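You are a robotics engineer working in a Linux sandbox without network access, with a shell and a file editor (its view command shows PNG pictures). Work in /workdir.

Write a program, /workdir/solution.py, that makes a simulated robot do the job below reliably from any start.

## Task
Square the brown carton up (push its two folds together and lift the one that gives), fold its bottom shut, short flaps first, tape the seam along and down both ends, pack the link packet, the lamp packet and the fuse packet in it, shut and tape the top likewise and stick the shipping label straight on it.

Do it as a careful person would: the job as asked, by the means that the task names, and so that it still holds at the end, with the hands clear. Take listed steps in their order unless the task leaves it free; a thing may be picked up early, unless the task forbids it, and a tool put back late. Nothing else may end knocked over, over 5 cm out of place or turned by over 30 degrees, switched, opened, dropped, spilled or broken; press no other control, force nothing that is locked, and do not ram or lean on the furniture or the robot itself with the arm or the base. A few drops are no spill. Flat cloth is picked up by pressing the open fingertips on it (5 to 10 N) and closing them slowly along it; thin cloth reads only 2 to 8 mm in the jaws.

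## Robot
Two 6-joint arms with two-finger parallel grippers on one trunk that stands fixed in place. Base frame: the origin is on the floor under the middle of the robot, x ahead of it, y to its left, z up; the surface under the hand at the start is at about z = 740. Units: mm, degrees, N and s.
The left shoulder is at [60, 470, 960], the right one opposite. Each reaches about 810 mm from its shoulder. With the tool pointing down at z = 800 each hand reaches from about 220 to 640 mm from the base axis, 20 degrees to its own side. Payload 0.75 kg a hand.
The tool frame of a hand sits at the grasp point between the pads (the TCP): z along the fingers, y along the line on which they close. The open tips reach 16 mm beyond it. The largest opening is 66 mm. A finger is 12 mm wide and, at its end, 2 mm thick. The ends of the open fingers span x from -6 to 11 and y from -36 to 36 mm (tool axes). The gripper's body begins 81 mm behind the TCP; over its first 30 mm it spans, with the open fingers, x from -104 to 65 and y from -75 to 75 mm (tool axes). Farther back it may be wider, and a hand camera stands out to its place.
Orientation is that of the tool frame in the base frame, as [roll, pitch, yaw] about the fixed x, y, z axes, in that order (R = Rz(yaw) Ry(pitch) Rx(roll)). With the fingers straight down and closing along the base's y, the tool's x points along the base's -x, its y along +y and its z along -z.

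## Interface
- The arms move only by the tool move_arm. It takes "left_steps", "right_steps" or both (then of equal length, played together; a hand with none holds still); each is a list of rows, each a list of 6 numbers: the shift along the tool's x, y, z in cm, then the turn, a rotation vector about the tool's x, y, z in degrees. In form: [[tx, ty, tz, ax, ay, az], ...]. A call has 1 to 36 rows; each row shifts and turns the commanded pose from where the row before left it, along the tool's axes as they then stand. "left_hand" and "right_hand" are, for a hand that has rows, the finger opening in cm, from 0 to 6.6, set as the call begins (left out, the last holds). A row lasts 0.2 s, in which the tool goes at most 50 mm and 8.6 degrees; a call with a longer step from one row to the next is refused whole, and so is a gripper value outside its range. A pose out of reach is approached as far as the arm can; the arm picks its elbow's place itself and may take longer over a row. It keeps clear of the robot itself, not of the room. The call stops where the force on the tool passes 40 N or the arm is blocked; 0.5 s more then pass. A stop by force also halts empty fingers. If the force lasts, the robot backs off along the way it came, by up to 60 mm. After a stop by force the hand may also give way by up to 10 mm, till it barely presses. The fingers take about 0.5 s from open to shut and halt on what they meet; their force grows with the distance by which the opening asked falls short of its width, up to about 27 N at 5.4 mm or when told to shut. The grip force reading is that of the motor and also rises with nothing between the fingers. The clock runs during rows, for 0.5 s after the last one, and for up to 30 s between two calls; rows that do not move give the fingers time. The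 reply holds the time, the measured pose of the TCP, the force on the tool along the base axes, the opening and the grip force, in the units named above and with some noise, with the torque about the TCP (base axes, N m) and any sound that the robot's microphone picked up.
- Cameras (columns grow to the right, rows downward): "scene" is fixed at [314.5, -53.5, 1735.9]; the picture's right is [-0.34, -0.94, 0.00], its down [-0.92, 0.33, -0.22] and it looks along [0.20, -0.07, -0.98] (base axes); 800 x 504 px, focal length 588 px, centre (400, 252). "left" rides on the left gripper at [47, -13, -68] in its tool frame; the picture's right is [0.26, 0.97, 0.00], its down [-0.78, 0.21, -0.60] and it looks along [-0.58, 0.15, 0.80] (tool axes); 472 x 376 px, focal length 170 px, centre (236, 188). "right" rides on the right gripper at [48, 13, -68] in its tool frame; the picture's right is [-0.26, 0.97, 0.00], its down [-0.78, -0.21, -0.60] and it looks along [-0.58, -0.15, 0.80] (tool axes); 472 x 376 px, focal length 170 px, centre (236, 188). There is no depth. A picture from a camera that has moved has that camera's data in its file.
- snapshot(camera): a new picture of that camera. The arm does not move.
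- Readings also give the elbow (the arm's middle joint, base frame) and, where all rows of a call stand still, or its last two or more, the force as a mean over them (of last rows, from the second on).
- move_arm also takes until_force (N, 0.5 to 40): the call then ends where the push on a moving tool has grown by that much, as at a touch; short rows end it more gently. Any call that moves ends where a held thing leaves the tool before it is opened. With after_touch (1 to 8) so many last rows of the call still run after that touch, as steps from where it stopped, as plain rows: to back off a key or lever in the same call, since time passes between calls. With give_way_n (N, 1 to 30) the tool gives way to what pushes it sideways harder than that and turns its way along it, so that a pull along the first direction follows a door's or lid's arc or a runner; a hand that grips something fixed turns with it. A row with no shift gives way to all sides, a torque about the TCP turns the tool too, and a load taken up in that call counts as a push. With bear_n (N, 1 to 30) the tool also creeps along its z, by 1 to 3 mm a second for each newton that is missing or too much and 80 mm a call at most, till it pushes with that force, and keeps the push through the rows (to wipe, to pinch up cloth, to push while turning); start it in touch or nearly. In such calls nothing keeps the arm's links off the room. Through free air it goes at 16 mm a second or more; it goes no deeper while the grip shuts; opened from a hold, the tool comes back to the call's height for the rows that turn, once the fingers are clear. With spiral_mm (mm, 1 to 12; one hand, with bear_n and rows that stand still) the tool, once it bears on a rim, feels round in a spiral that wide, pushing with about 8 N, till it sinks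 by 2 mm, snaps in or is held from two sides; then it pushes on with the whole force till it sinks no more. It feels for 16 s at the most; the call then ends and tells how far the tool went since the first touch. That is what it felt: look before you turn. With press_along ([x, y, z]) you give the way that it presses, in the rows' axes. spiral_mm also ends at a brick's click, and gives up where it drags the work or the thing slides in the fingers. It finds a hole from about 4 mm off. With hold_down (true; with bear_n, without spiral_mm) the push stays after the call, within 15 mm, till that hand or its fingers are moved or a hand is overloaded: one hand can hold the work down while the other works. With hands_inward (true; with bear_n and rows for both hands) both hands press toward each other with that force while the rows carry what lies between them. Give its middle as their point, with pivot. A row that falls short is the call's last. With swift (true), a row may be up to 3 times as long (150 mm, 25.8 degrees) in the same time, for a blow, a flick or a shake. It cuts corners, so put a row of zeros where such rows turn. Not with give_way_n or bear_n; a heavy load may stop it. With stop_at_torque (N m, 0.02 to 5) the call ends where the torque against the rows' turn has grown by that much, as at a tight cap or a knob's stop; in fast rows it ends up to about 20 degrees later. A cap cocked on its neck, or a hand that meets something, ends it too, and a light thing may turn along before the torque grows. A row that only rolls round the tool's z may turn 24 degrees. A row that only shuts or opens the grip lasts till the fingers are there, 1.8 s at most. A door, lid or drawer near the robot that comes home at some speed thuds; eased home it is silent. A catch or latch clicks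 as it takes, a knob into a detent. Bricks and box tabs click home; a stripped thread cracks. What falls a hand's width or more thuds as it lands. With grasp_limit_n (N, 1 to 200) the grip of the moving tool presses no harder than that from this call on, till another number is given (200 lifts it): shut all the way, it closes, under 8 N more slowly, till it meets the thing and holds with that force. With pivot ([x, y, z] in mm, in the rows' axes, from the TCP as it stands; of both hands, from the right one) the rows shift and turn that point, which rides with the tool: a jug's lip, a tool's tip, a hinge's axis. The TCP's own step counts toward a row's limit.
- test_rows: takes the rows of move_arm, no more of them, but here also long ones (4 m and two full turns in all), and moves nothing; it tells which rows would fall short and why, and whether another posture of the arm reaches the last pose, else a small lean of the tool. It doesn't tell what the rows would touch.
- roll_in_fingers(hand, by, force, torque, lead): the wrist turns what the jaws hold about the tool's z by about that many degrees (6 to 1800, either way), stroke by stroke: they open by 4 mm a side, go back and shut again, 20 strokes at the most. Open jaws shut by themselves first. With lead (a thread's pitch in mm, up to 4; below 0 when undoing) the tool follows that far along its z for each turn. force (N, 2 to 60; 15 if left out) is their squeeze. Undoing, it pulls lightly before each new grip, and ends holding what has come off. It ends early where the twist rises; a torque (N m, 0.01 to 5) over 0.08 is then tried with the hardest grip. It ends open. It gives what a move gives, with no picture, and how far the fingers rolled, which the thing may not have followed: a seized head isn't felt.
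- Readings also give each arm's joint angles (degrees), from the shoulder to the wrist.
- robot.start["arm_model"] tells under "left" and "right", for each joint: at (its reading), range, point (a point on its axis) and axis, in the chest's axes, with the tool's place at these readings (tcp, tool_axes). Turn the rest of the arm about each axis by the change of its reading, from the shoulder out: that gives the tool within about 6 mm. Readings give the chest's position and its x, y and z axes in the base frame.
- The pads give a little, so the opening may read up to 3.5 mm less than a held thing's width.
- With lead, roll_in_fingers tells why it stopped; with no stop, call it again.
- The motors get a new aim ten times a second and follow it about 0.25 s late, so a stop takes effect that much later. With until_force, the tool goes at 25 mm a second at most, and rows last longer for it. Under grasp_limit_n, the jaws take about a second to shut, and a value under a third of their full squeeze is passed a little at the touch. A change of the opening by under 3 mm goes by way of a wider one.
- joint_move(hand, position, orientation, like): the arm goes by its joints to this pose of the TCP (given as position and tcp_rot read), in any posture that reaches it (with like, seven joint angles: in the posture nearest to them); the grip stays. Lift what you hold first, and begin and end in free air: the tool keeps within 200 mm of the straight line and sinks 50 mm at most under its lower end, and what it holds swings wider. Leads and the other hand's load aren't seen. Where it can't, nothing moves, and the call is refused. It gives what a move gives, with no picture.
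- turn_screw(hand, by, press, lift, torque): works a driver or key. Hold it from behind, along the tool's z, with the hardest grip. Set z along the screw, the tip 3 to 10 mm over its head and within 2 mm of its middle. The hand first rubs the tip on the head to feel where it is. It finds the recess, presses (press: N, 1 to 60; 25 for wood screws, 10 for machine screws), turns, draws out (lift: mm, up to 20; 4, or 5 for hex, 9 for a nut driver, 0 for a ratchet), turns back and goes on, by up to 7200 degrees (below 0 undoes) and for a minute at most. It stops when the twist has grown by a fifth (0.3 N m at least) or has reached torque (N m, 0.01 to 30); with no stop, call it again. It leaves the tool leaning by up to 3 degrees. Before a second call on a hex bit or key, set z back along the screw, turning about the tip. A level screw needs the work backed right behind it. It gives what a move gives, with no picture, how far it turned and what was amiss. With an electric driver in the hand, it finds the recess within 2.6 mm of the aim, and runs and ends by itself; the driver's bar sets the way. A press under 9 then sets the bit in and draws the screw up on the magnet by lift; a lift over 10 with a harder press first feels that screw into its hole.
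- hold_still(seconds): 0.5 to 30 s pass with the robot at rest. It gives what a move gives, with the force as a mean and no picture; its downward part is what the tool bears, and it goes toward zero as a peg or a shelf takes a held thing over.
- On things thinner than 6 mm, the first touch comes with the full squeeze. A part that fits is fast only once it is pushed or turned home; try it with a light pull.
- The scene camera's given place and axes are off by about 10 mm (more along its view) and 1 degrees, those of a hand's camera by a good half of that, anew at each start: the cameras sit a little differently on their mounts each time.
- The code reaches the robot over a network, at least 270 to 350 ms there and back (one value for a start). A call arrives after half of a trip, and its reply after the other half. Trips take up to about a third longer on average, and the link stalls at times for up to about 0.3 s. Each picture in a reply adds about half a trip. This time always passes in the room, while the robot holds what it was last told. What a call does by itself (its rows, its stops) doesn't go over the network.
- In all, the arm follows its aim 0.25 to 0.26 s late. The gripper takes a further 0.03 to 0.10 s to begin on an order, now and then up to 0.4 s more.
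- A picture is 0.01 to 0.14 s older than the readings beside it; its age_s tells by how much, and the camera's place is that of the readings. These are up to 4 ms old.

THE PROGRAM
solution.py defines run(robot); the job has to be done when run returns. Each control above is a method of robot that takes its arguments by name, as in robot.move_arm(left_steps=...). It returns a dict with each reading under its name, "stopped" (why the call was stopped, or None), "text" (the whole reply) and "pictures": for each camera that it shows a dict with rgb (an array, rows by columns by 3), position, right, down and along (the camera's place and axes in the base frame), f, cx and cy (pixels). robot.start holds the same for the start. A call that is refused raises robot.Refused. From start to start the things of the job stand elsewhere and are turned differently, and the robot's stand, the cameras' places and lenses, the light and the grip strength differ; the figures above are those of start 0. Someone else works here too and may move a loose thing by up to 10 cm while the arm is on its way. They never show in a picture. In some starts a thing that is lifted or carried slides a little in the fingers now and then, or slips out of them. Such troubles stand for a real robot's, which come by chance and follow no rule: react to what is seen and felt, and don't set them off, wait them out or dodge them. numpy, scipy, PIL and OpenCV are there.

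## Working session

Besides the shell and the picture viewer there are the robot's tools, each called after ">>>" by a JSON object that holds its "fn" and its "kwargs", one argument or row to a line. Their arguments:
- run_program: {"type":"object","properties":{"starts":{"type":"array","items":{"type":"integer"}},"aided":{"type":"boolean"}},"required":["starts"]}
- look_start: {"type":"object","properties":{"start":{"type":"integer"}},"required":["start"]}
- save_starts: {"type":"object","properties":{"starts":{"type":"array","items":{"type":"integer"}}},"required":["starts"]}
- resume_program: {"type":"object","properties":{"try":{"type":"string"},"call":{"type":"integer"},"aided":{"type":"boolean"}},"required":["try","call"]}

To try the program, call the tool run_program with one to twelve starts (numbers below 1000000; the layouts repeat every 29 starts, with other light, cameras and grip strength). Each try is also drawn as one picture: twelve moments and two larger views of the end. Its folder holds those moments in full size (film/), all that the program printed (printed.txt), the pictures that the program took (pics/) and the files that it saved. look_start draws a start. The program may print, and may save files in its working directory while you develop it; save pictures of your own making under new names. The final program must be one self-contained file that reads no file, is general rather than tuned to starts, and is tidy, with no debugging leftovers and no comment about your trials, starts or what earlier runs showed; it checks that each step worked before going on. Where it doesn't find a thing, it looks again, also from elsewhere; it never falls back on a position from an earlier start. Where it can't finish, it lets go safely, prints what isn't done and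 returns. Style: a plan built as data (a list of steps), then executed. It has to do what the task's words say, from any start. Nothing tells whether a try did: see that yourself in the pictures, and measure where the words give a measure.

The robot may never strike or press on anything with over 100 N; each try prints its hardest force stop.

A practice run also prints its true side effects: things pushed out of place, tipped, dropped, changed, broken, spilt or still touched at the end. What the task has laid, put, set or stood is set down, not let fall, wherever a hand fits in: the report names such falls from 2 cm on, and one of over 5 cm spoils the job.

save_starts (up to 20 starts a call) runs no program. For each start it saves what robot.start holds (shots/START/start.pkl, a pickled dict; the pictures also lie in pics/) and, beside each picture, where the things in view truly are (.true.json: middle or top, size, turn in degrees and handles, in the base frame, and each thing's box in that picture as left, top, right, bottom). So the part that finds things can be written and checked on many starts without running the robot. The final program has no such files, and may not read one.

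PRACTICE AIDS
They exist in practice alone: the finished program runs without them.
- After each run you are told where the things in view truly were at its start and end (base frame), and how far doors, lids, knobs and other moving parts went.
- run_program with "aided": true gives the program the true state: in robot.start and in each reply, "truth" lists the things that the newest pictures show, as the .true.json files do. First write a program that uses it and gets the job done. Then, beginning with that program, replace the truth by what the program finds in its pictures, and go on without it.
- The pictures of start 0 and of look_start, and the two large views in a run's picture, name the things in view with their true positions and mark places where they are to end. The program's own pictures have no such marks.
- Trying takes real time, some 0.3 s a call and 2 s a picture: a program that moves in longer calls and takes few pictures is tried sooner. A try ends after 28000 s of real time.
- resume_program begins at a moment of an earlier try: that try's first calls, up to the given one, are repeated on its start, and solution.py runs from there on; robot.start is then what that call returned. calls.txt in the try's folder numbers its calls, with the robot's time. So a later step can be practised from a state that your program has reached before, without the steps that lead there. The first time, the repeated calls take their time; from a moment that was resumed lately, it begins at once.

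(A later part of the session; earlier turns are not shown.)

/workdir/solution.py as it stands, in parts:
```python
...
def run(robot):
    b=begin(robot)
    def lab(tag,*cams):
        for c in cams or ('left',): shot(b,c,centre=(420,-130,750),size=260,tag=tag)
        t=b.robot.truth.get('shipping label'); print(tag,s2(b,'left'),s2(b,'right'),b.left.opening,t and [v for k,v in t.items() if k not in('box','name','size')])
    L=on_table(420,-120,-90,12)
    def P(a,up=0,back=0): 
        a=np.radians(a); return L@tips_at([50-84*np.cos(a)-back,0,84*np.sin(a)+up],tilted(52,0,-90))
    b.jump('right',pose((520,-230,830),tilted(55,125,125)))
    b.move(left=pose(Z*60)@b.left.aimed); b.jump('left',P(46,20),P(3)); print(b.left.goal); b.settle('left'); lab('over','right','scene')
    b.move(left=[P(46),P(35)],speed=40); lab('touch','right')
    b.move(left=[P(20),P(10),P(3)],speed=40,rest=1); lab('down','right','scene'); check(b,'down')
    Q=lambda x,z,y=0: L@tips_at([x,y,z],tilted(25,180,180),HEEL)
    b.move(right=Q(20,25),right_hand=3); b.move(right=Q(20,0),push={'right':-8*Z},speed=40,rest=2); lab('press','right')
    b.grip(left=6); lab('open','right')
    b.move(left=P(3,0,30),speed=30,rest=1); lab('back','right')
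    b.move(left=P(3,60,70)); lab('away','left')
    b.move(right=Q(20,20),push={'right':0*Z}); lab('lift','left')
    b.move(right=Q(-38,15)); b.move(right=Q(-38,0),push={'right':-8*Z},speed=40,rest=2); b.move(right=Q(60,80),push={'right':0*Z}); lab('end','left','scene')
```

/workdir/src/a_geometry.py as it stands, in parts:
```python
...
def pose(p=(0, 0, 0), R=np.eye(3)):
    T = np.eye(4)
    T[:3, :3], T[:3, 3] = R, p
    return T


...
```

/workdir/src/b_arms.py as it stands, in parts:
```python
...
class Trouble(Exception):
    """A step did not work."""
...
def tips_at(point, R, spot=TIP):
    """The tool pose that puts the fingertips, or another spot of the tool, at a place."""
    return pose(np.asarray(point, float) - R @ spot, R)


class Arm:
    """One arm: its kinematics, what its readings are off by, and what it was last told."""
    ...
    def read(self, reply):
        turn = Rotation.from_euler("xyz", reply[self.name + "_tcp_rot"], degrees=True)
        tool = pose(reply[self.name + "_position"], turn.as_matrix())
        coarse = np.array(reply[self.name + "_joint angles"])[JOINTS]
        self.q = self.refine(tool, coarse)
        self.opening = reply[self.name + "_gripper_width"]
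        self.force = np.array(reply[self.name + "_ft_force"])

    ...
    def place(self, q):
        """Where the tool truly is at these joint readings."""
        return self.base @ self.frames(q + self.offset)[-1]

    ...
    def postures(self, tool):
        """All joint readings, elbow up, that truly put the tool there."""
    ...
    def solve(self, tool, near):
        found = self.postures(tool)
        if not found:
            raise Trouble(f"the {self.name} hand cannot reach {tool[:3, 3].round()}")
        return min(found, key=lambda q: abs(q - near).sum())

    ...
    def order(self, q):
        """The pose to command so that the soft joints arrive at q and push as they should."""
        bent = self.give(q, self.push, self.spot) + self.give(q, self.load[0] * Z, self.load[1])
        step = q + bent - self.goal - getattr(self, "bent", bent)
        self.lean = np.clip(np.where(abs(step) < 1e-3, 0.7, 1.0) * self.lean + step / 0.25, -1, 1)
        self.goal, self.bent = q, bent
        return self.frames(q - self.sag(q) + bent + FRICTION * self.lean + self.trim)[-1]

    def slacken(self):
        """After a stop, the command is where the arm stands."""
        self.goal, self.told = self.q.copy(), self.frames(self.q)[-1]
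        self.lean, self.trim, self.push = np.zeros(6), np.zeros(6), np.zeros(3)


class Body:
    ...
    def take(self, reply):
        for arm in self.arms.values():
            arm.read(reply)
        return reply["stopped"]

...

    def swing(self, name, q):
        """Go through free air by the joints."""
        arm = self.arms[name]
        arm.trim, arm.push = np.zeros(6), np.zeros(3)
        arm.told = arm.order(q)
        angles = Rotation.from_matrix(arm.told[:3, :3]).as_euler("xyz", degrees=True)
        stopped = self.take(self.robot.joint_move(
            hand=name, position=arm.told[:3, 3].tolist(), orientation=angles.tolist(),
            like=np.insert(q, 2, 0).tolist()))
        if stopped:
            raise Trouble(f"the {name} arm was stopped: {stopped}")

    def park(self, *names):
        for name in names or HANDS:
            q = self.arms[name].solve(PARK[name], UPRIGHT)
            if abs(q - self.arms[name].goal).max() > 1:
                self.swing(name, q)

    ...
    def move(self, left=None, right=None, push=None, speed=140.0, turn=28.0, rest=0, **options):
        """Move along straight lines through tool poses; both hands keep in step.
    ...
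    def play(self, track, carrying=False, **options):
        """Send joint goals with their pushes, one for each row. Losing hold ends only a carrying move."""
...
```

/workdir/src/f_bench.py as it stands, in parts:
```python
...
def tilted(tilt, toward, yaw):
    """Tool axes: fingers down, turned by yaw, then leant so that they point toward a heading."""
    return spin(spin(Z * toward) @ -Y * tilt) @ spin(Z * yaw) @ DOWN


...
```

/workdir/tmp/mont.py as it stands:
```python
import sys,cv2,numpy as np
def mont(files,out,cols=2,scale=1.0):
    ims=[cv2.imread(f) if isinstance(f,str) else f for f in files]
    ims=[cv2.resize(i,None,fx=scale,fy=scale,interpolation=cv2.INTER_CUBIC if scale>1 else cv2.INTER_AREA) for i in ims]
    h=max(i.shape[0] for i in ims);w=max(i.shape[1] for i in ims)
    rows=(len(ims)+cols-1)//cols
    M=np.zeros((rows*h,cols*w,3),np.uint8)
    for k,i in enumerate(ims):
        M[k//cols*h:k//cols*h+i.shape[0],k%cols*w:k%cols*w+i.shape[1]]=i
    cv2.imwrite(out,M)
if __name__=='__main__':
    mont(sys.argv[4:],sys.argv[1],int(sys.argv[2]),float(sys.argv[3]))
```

```bash
cd /workdir; python - <<'E'
import re
s=open('src/b_arms.py').read()
old=s[s.index('    def swing(self'):s.index('    def park(')]
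new='''    def swing(self, name, q):
        """Go through free air by the joints, in pieces in which the tool's way is nearly straight."""
        arm = self.arms[name]
        way = np.array([arm.place(p)[:3, 3] for p in np.linspace(arm.goal, q, 9)])
        if abs(way - np.linspace(way[0], way[-1], 9)).max() > 100 or way[:, 2].min() < way[[0, -1], 2].min() - 30:
            self.swing(name, (arm.goal + q) / 2)
            return self.swing(name, q)
        arm.trim, arm.push = np.zeros(6), np.zeros(3)
        arm.told = arm.order(q)
        angles = Rotation.from_matrix(arm.told[:3, :3]).as_euler("xyz", degrees=True)
        stopped = self.take(self.robot.joint_move(
            hand=name, position=arm.told[:3, 3].tolist(), orientation=angles.tolist(),
            like=np.insert(q, 2, 0).tolist()))
        if stopped:
            raise Trouble(f"the {name} arm was stopped: {stopped}")

'''
open('src/b_arms.py','w').write(s.replace(old,new))
E
python - <<'E'
import sys; sys.path.insert(0,'/workdir/dev')
from lib import *
s0=pickle.load(open('/workdir/shots/6/start.pkl','rb'))
a=Arm('left',s0); print(a.limits.T)
for k in (-90,90):
  print('roll',k)
  for p,h in (((538,90),0),((630,144),3),((452,146),-3),((519,85),-27),((616,55),29),((495,17),0)):
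    print(' pick',p,h,a.postures(tips_at([*p,815],tilted(68,h,h+k))))
  for p in ((375,-165),(345,-165),(355,15),(420,-80)):
    print(' put',p,a.postures(tips_at([*p,846],tilted(65,-90,-90+k))))
E
```

```text
[[-175. -104.    2. -175. -105. -175.]
 [ 175.   70.  178.  175.  126.  175.]]
roll -90
 pick (538, 90) 0 [array([ 54.2,  49.2,  86.7, -99.7,  49.7,  42.2]), array([  54.2,   49.2,   86.7,   80.3,  -49.7, -137.8])]
 pick (630, 144) 3 [array([  42.7,   53.4,   77.3, -101.7,   42.6,   36.8]), array([  42.7,   53.4,   77.3,   78.3,  -42.6, -143.2])]
 pick (452, 146) -3 [array([  58.9,   37.8,  114.2, -110.2,   54.9,   61.6]), array([  58.9,   37.8,  114.2,   69.8,  -54.9, -118.4])]
 pick (519, 85) -27 [array([  47. ,   41.3,  105.2, -148.6,   37.5,   71.9]), array([  47. ,   41.3,  105.2,   31.4,  -37.5, -108.1])]
 pick (616, 55) 29 []
 pick (495, 17) 0 [array([ 62.8,  55.1,  73.4, -88. ,  55.6,  32.5]), array([  62.8,   55.1,   73.4,   92. ,  -55.6, -147.5])]
 put (375, -165) [array([ 54.8,  54.2,  65.8,  90.5,  31.5, 162.8]), array([ 54.8,  54.2,  65.8, -89.5, -31.5, -17.2])]
 put (345, -165) [array([ 57.5,  51. ,  72.4,  98. ,  29.5, 155.8]), array([ 57.5,  51. ,  72.4, -82. , -29.5, -24.2])]
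 put (355, 15) [array([ 41.8,  32.8, 111.1, 109.6,  45.8, 127.7]), array([ 41.8,  32.8, 111.1, -70.4, -45.8, -52.3])]
 put (420, -80) [array([ 45. ,  47.7,  79.2,  94.3,  40. , 151.5]), array([ 45. ,  47.7,  79.2, -85.7, -40. , -28.5])]
roll 90
 pick (538, 90) 0 [array([  53.5,   48.1,   89.1, -101.5,   49.5, -135.9]), array([ 53.5,  48.1,  89.1,  78.5, -49.5,  44.1])]
 pick (630, 144) 3 [array([  41.9,   52.3,   79.7, -103.8,   42.3, -141.1]), array([ 41.9,  52.3,  79.7,  76.2, -42.3,  38.9])]
 pick (452, 146) -3 [array([  58. ,   37.1,  116.1, -111.9,   55. , -116.9]), array([ 58. ,  37.1, 116.1,  68.1, -55. ,  63.1])]
 pick (519, 85) -27 [array([  45.7,   41. ,  106. , -150.9,   37.6, -106.6]), array([ 45.7,  41. , 106. ,  29.1, -37.6,  73.4])]
 pick (616, 55) 29 []
 pick (495, 17) 0 [array([  62.3,   53.7,   76.6,  -89.5,   55.2, -145.4]), array([ 62.3,  53.7,  76.6,  90.5, -55.2,  34.6])]
 put (375, -165) [array([ 53.9,  55.4,  63.4,  88.1,  32.3, -14.8]), array([ 53.9,  55.4,  63.4, -91.9, -32.3, 165.2])]
 put (345, -165) [array([ 56.6,  52. ,  70.3,  95.5,  30.1, -21.9]), array([ 56.6,  52. ,  70.3, -84.5, -30.1, 158.1])]
 put (355, 15) [array([ 40.9,  33.7, 109.3, 107.7,  46. , -50.7]), array([ 40.9,  33.7, 109.3, -72.3, -46. , 129.3])]
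 put (420, -80) [array([ 44.2,  48.9,  76.8,  92.2,  40.6, -26.5]), array([ 44.2,  48.9,  76.8, -87.8, -40.6, 153.5])]
```

```bash
cd /workdir; sed -i "s/b.jump('left',P(46,20),P(3));/b.swing('left',b.left.solve(P(46,20),b.left.goal));/" solution.py; python dev/dry.py 35 runs/041_start35/ck_out.pkl
```

```text
dry ok 14 calls 27 s
```

>>> {"fn": "resume_program", "kwargs": {
  "try": "041_start35",
  "call": 36,
  "aided": true
}}

```text
start 35: the program crashed; ended at 59 s after 3 calls; force stops 0; side effects: ks label is still touched; picture: runs/043_start35/film.png
truly, at the start (base frame, mm): link packet middle [428.0, 64.0, 757.0], turned -68.0 degrees; brown carton inside top [378.0, -140.0, 813.0], turned -90.0 degrees; lamp packet middle [398.0, 224.0, 759.0], turned -66.0 degrees; fuse packet middle [302.0, 61.0, 755.0], turned -161.0 degrees; shipping label middle [573.0, 90.0, 815.0], turned -90.0 degrees; brown carton left bottom flap middle [340.0, -110.0, 748.0], turned to 0.0 degrees (shut 90.0, open 0.0); brown carton front bottom flap middle [336.0, -140.0, 742.0], turned to 0.0 degrees (shut 90.0, open 0.0); brown carton left wall middle [420.0, -110.0, 748.0], turned to 2.0 degrees (shut 90.0, open 0.0); brown carton back bottom flap middle [336.0, -280.0, 751.0], turned to 0.0 degrees (shut 90.0, open 0.0); brown carton back wall middle [420.0, -280.0, 751.0], turned to 178.0 degrees (shut 90.0, open 0.0); brown carton left top flap middle [500.0, -110.0, 748.0], turned to 0.0 degrees (shut 90.0, open 0.0); brown carton front top flap middle [504.0, -140.0, 742.0], turned to 0.0 degrees (shut 90.0, open 0.0); brown carton back top flap middle [504.0, -280.0, 751.0], turned to 0.0 degrees (shut 90.0, open 0.0); label feeder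 middle [606.0, 90.0, 777.0], turned -90.0 degrees
truly, at the end (base frame, mm): link packet middle [492.0, 222.0, 757.0], turned -180.0 degrees; brown carton inside top [378.0, -140.0, 813.0], turned -90.0 degrees; lamp packet middle [397.0, 225.0, 759.0], turned -66.0 degrees; fuse packet middle [302.0, 231.0, 755.0], turned -180.0 degrees; shipping label middle [467.0, 91.0, 862.0], turned -90.0 degrees; brown carton back top flap middle [504.0, -280.0, 751.0], turned to 0.0 degrees (shut 90.0, open 0.0); brown carton front top flap middle [504.0, -140.0, 742.0], turned to 0.0 degrees (shut 90.0, open 0.0); brown carton back wall middle [420.0, -280.0, 751.0], turned to 178.0 degrees (shut 90.0, open 0.0); brown carton left top flap middle [500.0, -110.0, 748.0], turned to 0.0 degrees (shut 90.0, open 0.0); brown carton left wall middle [420.0, -110.0, 748.0], turned to 2.0 degrees (shut 90.0, open 0.0); brown carton back bottom flap middle [336.0, -280.0, 751.0], turned to 0.0 degrees (shut 90.0, open 0.0); label feeder middle [606.0, 90.0, 777.0], turned -90.0 degrees; brown carton front bottom flap middle [336.0, -140.0, 742.0], turned to 0.0 degrees (shut 90.0, open 0.0); brown carton left bottom flap middle [340.0, -110.0, 748.0], turned to 0.0 degrees (shut 90.0, open 0.0); carton leaflet middle [784.0, -240.0, 873.0], turned -90.0 degrees; red tape gun middle [464.0, -506.0, 769.0], turned 10.0 degrees
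truly, parts that move: brown carton left bottom flap turns from 90 (shut) to 0 (open) degrees: 0 at the start, 0 to 0 on the way, 0 at the end; brown carton front bottom flap turns from 90 (shut) to 0 (open) degrees: 0 at the start, 0 to 0 on the way, 0 at the end; brown carton left wall turns from 90 (shut) to 0 (open) degrees: 2 at the start, 2 to 2 on the way, 2 at the end; brown carton back bottom flap turns from 90 (shut) to 0 (open) degrees: 0 at the start, 0 to 0 on the way, 0 at the end; brown carton back wall turns from 90 (shut) to 0 (open) degrees: 178 at the start, 178 to 178 on the way, 178 at the end; brown carton left top flap turns from 90 (shut) to 0 (open) degrees: 0 at the start, 0 to 0 on the way, 0 at the end; brown carton front top flap turns from 90 (shut) to 0 (open) degrees: 0 at the start, 0 to 0 on the way, 0 at the end; brown carton back top flap turns from 90 (shut) to 0 (open) degrees: 0 at the start, 0 to 0 on the way, 0 at the end
Traceback (most recent call last):
  File "solution.py", line 12, in run
    b.move(left=pose(Z*60)@b.left.aimed); b.swing('left',b.left.solve(P(46,20),b.left.goal)); print(b.left.goal); b.settle('left'); lab('over','right','scene')
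                                          ~~~~~~~^^^^^^^^^^^^^^^^^^^^^^^^^^^^^^^^^^^^^^^^^^^
  File "/workdir/src/b_arms.py", line 206, in swing
    stopped = self.take(self.robot.joint_move(
                        ~~~~~~~~~~~~~~~~~~~~~^
  File "/workdir/dev/lib.py", line 20, in f
    s.n+=1; r=getattr(s._r,k)(**kw); s.note(r)
              ~~~~~~~~~~~~~~~^^^^^^
Refused: it found no way there; nothing moved
```

```bash
cd /workdir; python - <<'E'
s=open('solution.py').read()
s=s.replace("b.swing('left',b.left.solve(P(46,20),b.left.goal)); print(b.left.goal);","q0=b.left.goal.copy(); q=b.left.solve(P(46,20),q0); b.play({'left':[(x,0*Z) for x in np.linspace(q0,q,16)[1:]]}); print(q0,b.left.goal,b.left.q);")
s+='''    b.move(left=pose(Z*60)@b.left.aimed); b.park('right'); q1=b.left.goal.copy()
    for q in (q0,q1):
        try: b.swing('left',q); print('swing ok',b.left.q)
        except robot.Refused as e: print(e); b.left.slacken()
    for q in ([45,20,90,0,60,0],[45,20,90,-100,40,120],[45,20,90,-30,-50,20],[45,20,90,100,30,-100]):
        q=np.array(q,float); n=int(np.linalg.norm(q-b.left.goal)/12)+2; t=b.robot.last['time_s']; b.play({'left':[(x,0*Z) for x in np.linspace(b.left.goal,q,n)[1:]]}); print(q,b.left.q,n,b.robot.last['time_s']-t)
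        if abs(q-b.left.q).max()>20: b.left.slacken()
'''
open('solution.py','w').write(s)
E
python dev/dry.py 35 runs/041_start35/ck_out.pkl
```

```text
dry ok 22 calls 52 s
```

>>> {"fn": "resume_program", "kwargs": {
  "try": "041_start35",
  "call": 36,
  "aided": true
}}

```text
start 35: the program ran to its end; ended at 119 s after 37 calls; force stops 0; side effects: none; picture: runs/044_start35/film.png
truly, at the start (base frame, mm): link packet middle [428.0, 64.0, 757.0], turned -68.0 degrees; brown carton inside top [378.0, -140.0, 813.0], turned -90.0 degrees; lamp packet middle [398.0, 224.0, 759.0], turned -66.0 degrees; fuse packet middle [302.0, 61.0, 755.0], turned -161.0 degrees; shipping label middle [573.0, 90.0, 815.0], turned -90.0 degrees; brown carton left bottom flap middle [340.0, -110.0, 748.0], turned to 0.0 degrees (shut 90.0, open 0.0); brown carton front bottom flap middle [336.0, -140.0, 742.0], turned to 0.0 degrees (shut 90.0, open 0.0); brown carton left wall middle [420.0, -110.0, 748.0], turned to 2.0 degrees (shut 90.0, open 0.0); brown carton back bottom flap middle [336.0, -280.0, 751.0], turned to 0.0 degrees (shut 90.0, open 0.0); brown carton back wall middle [420.0, -280.0, 751.0], turned to 178.0 degrees (shut 90.0, open 0.0); brown carton left top flap middle [500.0, -110.0, 748.0], turned to 0.0 degrees (shut 90.0, open 0.0); brown carton front top flap middle [504.0, -140.0, 742.0], turned to 0.0 degrees (shut 90.0, open 0.0); brown carton back top flap middle [504.0, -280.0, 751.0], turned to 0.0 degrees (shut 90.0, open 0.0); label feeder middle [606.0, 90.0, 777.0], turned -90.0 degrees
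truly, at the end (base frame, mm): brown carton middle [421.0, -141.0, 742.0], turned -90.0 degrees; link packet middle [492.0, 222.0, 757.0], turned -180.0 degrees; brown carton inside top [379.0, -142.0, 813.0], turned -90.0 degrees; lamp packet middle [397.0, 225.0, 759.0], turned -66.0 degrees; fuse packet middle [302.0, 231.0, 755.0], turned -180.0 degrees; shipping label middle [421.0, -117.0, 750.0], turned -179.0 degrees; red tape gun middle [464.0, -506.0, 769.0], turned 10.0 degrees; brown carton left wall middle [421.0, -111.0, 748.0], turned to 2.0 degrees (shut 90.0, open 0.0); brown carton left top flap middle [501.0, -111.0, 748.0], turned to 0.0 degrees (shut 90.0, open 0.0); brown carton left bottom flap middle [341.0, -112.0, 748.0], turned to 0.0 degrees (shut 90.0, open 0.0); brown carton front top flap middle [505.0, -141.0, 742.0], turned to 0.0 degrees (shut 90.0, open 0.0); brown carton front bottom flap middle [337.0, -142.0, 742.0], turned to 0.0 degrees (shut 90.0, open 0.0); brown carton right bottom flap middle [342.0, -312.0, 744.0], turned to -0.0 degrees (shut 90.0, open 0.0); label feeder middle [606.0, 90.0, 777.0], turned -90.0 degrees; brown carton right wall middle [422.0, -312.0, 744.0], turned to 2.0 degrees (shut 90.0, open 0.0); brown carton back bottom flap middle [338.0, -282.0, 751.0], turned to 0.0 degrees (shut 90.0, open 0.0)
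truly, parts that move: brown carton left bottom flap turns from 90 (shut) to 0 (open) degrees: 0 at the start, 0 to 0 on the way, 0 at the end; brown carton front bottom flap turns from 90 (shut) to 0 (open) degrees: 0 at the start, 0 to 0 on the way, 0 at the end; brown carton left wall turns from 90 (shut) to 0 (open) degrees: 2 at the start, 2 to 2 on the way, 2 at the end; brown carton back bottom flap turns from 90 (shut) to 0 (open) degrees: 0 at the start, 0 to 0 on the way, 0 at the end; brown carton back wall turns from 90 (shut) to 0 (open) degrees: 178 at the start, 178 to 178 on the way, 178 at the end; brown carton left top flap turns from 90 (shut) to 0 (open) degrees: 0 at the start, 0 to 0 on the way, 0 at the end; brown carton front top flap turns from 90 (shut) to 0 (open) degrees: 0 at the start, 0 to 0 on the way, 0 at the end; brown carton back top flap turns from 90 (shut) to 0 (open) degrees: 0 at the start, 0 to 0 on the way, 0 at the end
```

```bash
cd /workdir; cat runs/044_start35/log.txt
```

```text
resumed /041_start35/ck_out.pkl 0.0
[ 65.   32.7 102.7 -91.   57.3  38.7] [  49.    51.9   64.2 -119.   -36.2    4.3] [  49.    52.1   63.7 -119.   -35.9    4.2]
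over l [ 419 -111  828] e[-1  1 -4] F[  9 -10  -5] r [ 517 -221  818] e[3 1 1] F[-8 -1  3] 0.0 [[420.0, -131.0, 803.0], -180.0, 47, [768.0, 838.0]]
touch l [ 421 -101  804] e[ 1 -0  4] F[ 2 -3  1] r [ 517 -221  818] e[3 1 1] F[-6 -1  1] 0.0 [[422.0, -126.0, 783.0], -179.0, 39, [752.0, 813.0]]
down l [420 -87 761] e[-0 -1  5] F[-2  0  3] r [ 517 -221  818] e[3 1 1] F[-5 -0  2] 0.0 [[421.0, -119.0, 760.0], -179.0, 1, [750.0, 771.0]]
CK down call 49 t 73.8
press l [421 -86 760] e[1 0 4] F[-1  2  3] r [ 419 -133  754] e[-1  2  1] F[-0 -1 11] 0.0 [[422.0, -118.0, 760.0], -179.0, 2, [749.0, 770.0]]
open l [421 -86 760] e[1 0 4] F[-2  2  0] r [ 419 -133  754] e[-1  2  1] F[ 0 -1 11] 6.0 [[422.0, -117.0, 758.0], -179.0, 2, [749.0, 767.0]]
back l [420 -55 752] e[-0  1 -4] F[ 6 -8 -6] r [ 419 -132  754] e[-1  3  1] F[ 0 -0 10] 6.0 [[422.0, -114.0, 751.0], -179.0, 2, [749.0, 752.0]]
away l [420 -12 812] e[-0  4 -4] F[ 5 -6 -5] r [ 418 -134  754] e[-2  1  1] F[ 0 -2 10] 6.0 [[422.0, -114.0, 751.0], -179.0, 2, [749.0, 752.0]]
lift l [420 -12 813] e[-0  4 -4] F[ 5 -4 -5] r [ 418 -135  770] e[-2  0 -4] F[-0  0 -5] 6.0 [[422.0, -115.0, 751.0], -179.0, 2, [749.0, 752.0]]
end l [420 -12 814] e[-0  4 -3] F[ 5 -4 -5] r [ 422 -172  831] e[ 2  3 -2] F[ 8  4 -4] 6.0 [[421.0, -117.0, 750.0], -179.0, 2, [748.0, 752.0]]
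swing ok [ 65.   32.9 102.7 -91.3  57.1  38.7]
swing ok [  41.4   35.1   87.6 -111.5  -39.1  -10.1]
[45. 20. 90.  0. 60.  0.] [45.1 20.2 89.8 -0.2 60.   0.1] 14 3.5
[  45.   20.   90. -100.   40.  120.] [ 45.   20.2  90.1 -99.2  39.9 119.5] 15 3.700000000000003
[ 45.  20.  90. -30. -50.  20.] [ 44.9  20.2  90.3 -30.3 -49.9  20.3] 14 3.5
[  45.   20.   90.  100.   30. -100.] [  44.9   20.1   90.3  100.6   29.9 -101. ] 18 4.200000000000003
```

```bash
cd /workdir
for r in runs/014_* runs/015_* runs/016_*; do echo "== $r"; grep -E "^(level|touch|6N|lift|1[0-9] |2[0-9] |40 )" $r/log.txt | sed -E 's/ +/ /g; s/\[[0-9., -]*\]$//' | cut -c1-130; done 2>/dev/null | head -70
```

```text
== runs/014_start35
level [-11.2 -1.3 1.8] [347.6 -0.8 9.3] 358.9 [-4.5 5.2 3.9] [1.2 0.1 2.2] 2.0 
touch [-6.1 3.9 1.8] [340.4 -0.4 9.3] 346.6 [-7. 10.5 4. ] [-0.6 -0.2 1.2] 2.0 
6N [-3.2 1. 2.1] [338.1 -0.8 9.5] 341.4 [-8.2 15.8 3.5] [-0.6 -6.9 2.2] 2.0 
lift [ 8.5 -9.6 3.2] [320.3 -4.1 67.6] 318.4 [ 7.9 -5.9 -0.4] [-0.3 -0.1 -4.4] 2.0 
10 [ 15. -19.6 3.7] [313.3 -5.8 68.7] 305.3 [-2.1 4.4 1.4] [ 0. -0.5 -0.9] 2.0 
40 [ 16.2 -23.4 3.6] [287.3 -6.7 91.3] 284.9 [ 7.5 -7. -2.5] [ 3.4 0.6 -3.5] 2.0 
== runs/014_start6
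level [-12.1 -0.1 2.4] [347.5 0.1 9.6] 359.7 [-1.6 2.8 3.5] [ 6.4 0. -4.5] 2.0 
touch [-3.9 6.4 2.5] [340.6 0.5 10.4] 344.5 [-6.6 9.3 6.2] [ 5. -0.5 -3.3] 2.0 
6N [-0.2 2.6 2.3] [338.3 -0.2 10.6] 338.6 [4.3 1.9 3.1] [-0.1 -5.8 0.3] 2.0 
lift [ 7.3 -6.1 3.3] [323.1 -4. 67.9] 322.3 [ 7. -2.7 1.9] [ 1.1 -0.3 -3.6] 2.0 
10 [ 17.1 -19.6 4. ] [314.9 -5.8 68.7] 304.8 [ 4. -2.5 -0.4] [ 2.1 0.7 -1.9] 2.0 
40 [ 16. -20.8 3.8] [289.2 -7.3 94.2] 287.7 [ 6.1 -6.2 -3.1] [-2. -0.7 -3.6] 2.0 
== runs/014_start64
level [-11. 1. 2.] [348. -0.3 7.7] 359.1 [-0.5 0.7 1.7] [ 0.7 0.4 -4.5] 2.0 
touch [-2.2 2.8 2.3] [341.2 1.9 8.3] 343.5 [-7. 9.2 3.4] [ 4.8 -1.5 -2.9] 2.0 
6N [-1.2 2. 2.9] [340.8 0.5 8. ] 342.1 [-6.7 14.9 3.1] [ 2.4 -6.5 -0.9] 2.0 
lift [ 11.9 -10.1 3.9] [320.1 -5.3 64.2] 314.1 [ 5.3 -5.7 -1.5] [ 1. -0.3 -5.2] 2.0 
10 [ 16.1 -16.3 3.8] [313.5 -7.2 65. ] 303.7 [ 7.5 -6.5 -0.8] [ 3.4 0.5 -2.6] 2.0 
40 [ 15.2 -21.7 3.9] [288. -9.4 92.6] 286.9 [ 6.3 -6. -3.2] [-1.1 0.4 -4. ] 2.0 
== runs/015_start35
level [-11.7 1.4 2. ] [347.8 0.5 5.3] 359.5 [0.5 0.1 1.5] [-0.8 1. -4.6] 2.0 
touch [-4.9 5.3 1.9] [341.3 1.7 5.7] 346.3 [-4.7 6.7 5.3] [ 0.5 -0.9 -3.9] 2.0 
6N [-2.9 5. 2. ] [342.2 2.5 5.6] 345.1 [0.8 6.5 4.5] [ 3.6 -7. -1.6] 2.0 
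lift [0.1 1.5 3.8] [338.1 0.6 64.1] 343.3 [3.1 4. 1.1] [ 2.2 -6.4 -3.6] 2.1 
10 [0. 1.3 3.8] [337.1 0.9 65.5] 342.7 [-1.1 11.3 4.8] [ -1. -10.9 0.7] 2.1 
13 [0.1 1.3 3.9] [336.9 0.9 65.7] 342.4 [ 1.1 13.1 3.9] [ -2.2 -15.1 1.5] 2.1 
16 [0.1 1.3 3.9] [336.7 0.9 65.9] 342.2 [-1.9 18.8 6. ] [ -1.4 -17.3 3.4] 2.1 
19 [0. 1. 4.1] [336.5 0.3 66.2] 342.2 [-2.9 20.9 4.6] [ -4.9 -20.4 3.1] 2.1 
22 [ 1.6 -0.1 4.7] [328.1 -1.6 67. ] 332.4 [-6. 25. 7.2] [ -1.1 -19.2 8. ] 28.4 
40 [ 2.9 -0.7 6.8] [308.5 2.2 95.1] 318.1 [7.4 0.4 0.6] [ 0.2 -10.1 2. ] 42.4 
== runs/015_start6
level [-12.7 0.2 2.6] [347.2 -1. 5.5] 359.9 [-2.8 2.8 1.1] [0.7 0.8 2. ] 2.0 
touch [-5.3 5.9 2.3] [340.9 -1.3 5.3] 346.2 [-5.6 7.3 5. ] [-2. -0.9 1.3] 2.0 
6N [-4.2 3.7 2.3] [340.5 -1.2 5. ] 344.7 [-1.5 8.4 2. ] [-0.4 -5.7 0.2] 2.0 
lift [-0.7 2. 3.7] [337. -0.1 62.9] 342.9 [7.2 2. 3.1] [ 0.6 -7.4 -3.7] 2.1 
10 [-0.7 1.8 3.9] [336.7 0.1 63.7] 342.7 [0.9 8.1 2.8] [ 2.1 -10.6 -0.1] 2.1 
13 [-0.7 1.8 3.9] [336.5 -0.2 63.8] 342.5 [ 2.6 12.3 3.5] [ -1.3 -13.5 0.6] 2.1 
16 [-0.9 1.8 3.9] [336.3 0.1 63.9] 342.4 [-0.5 15.8 4.1] [ 3.1 -15.1 0.7] 2.1 
19 [-0.6 1.7 4.1] [336.2 -1.2 63.7] 342.1 [ 1.5 18.5 4.4] [ -2. -20.2 2.3] 2.1 
22 [-0.6 1.6 4.1] [336. -1.2 63.9] 341.9 [ 5.9 16.8 4.5] [ 0.4 -21.5 4.2] 2.1 
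== runs/016_start35
```

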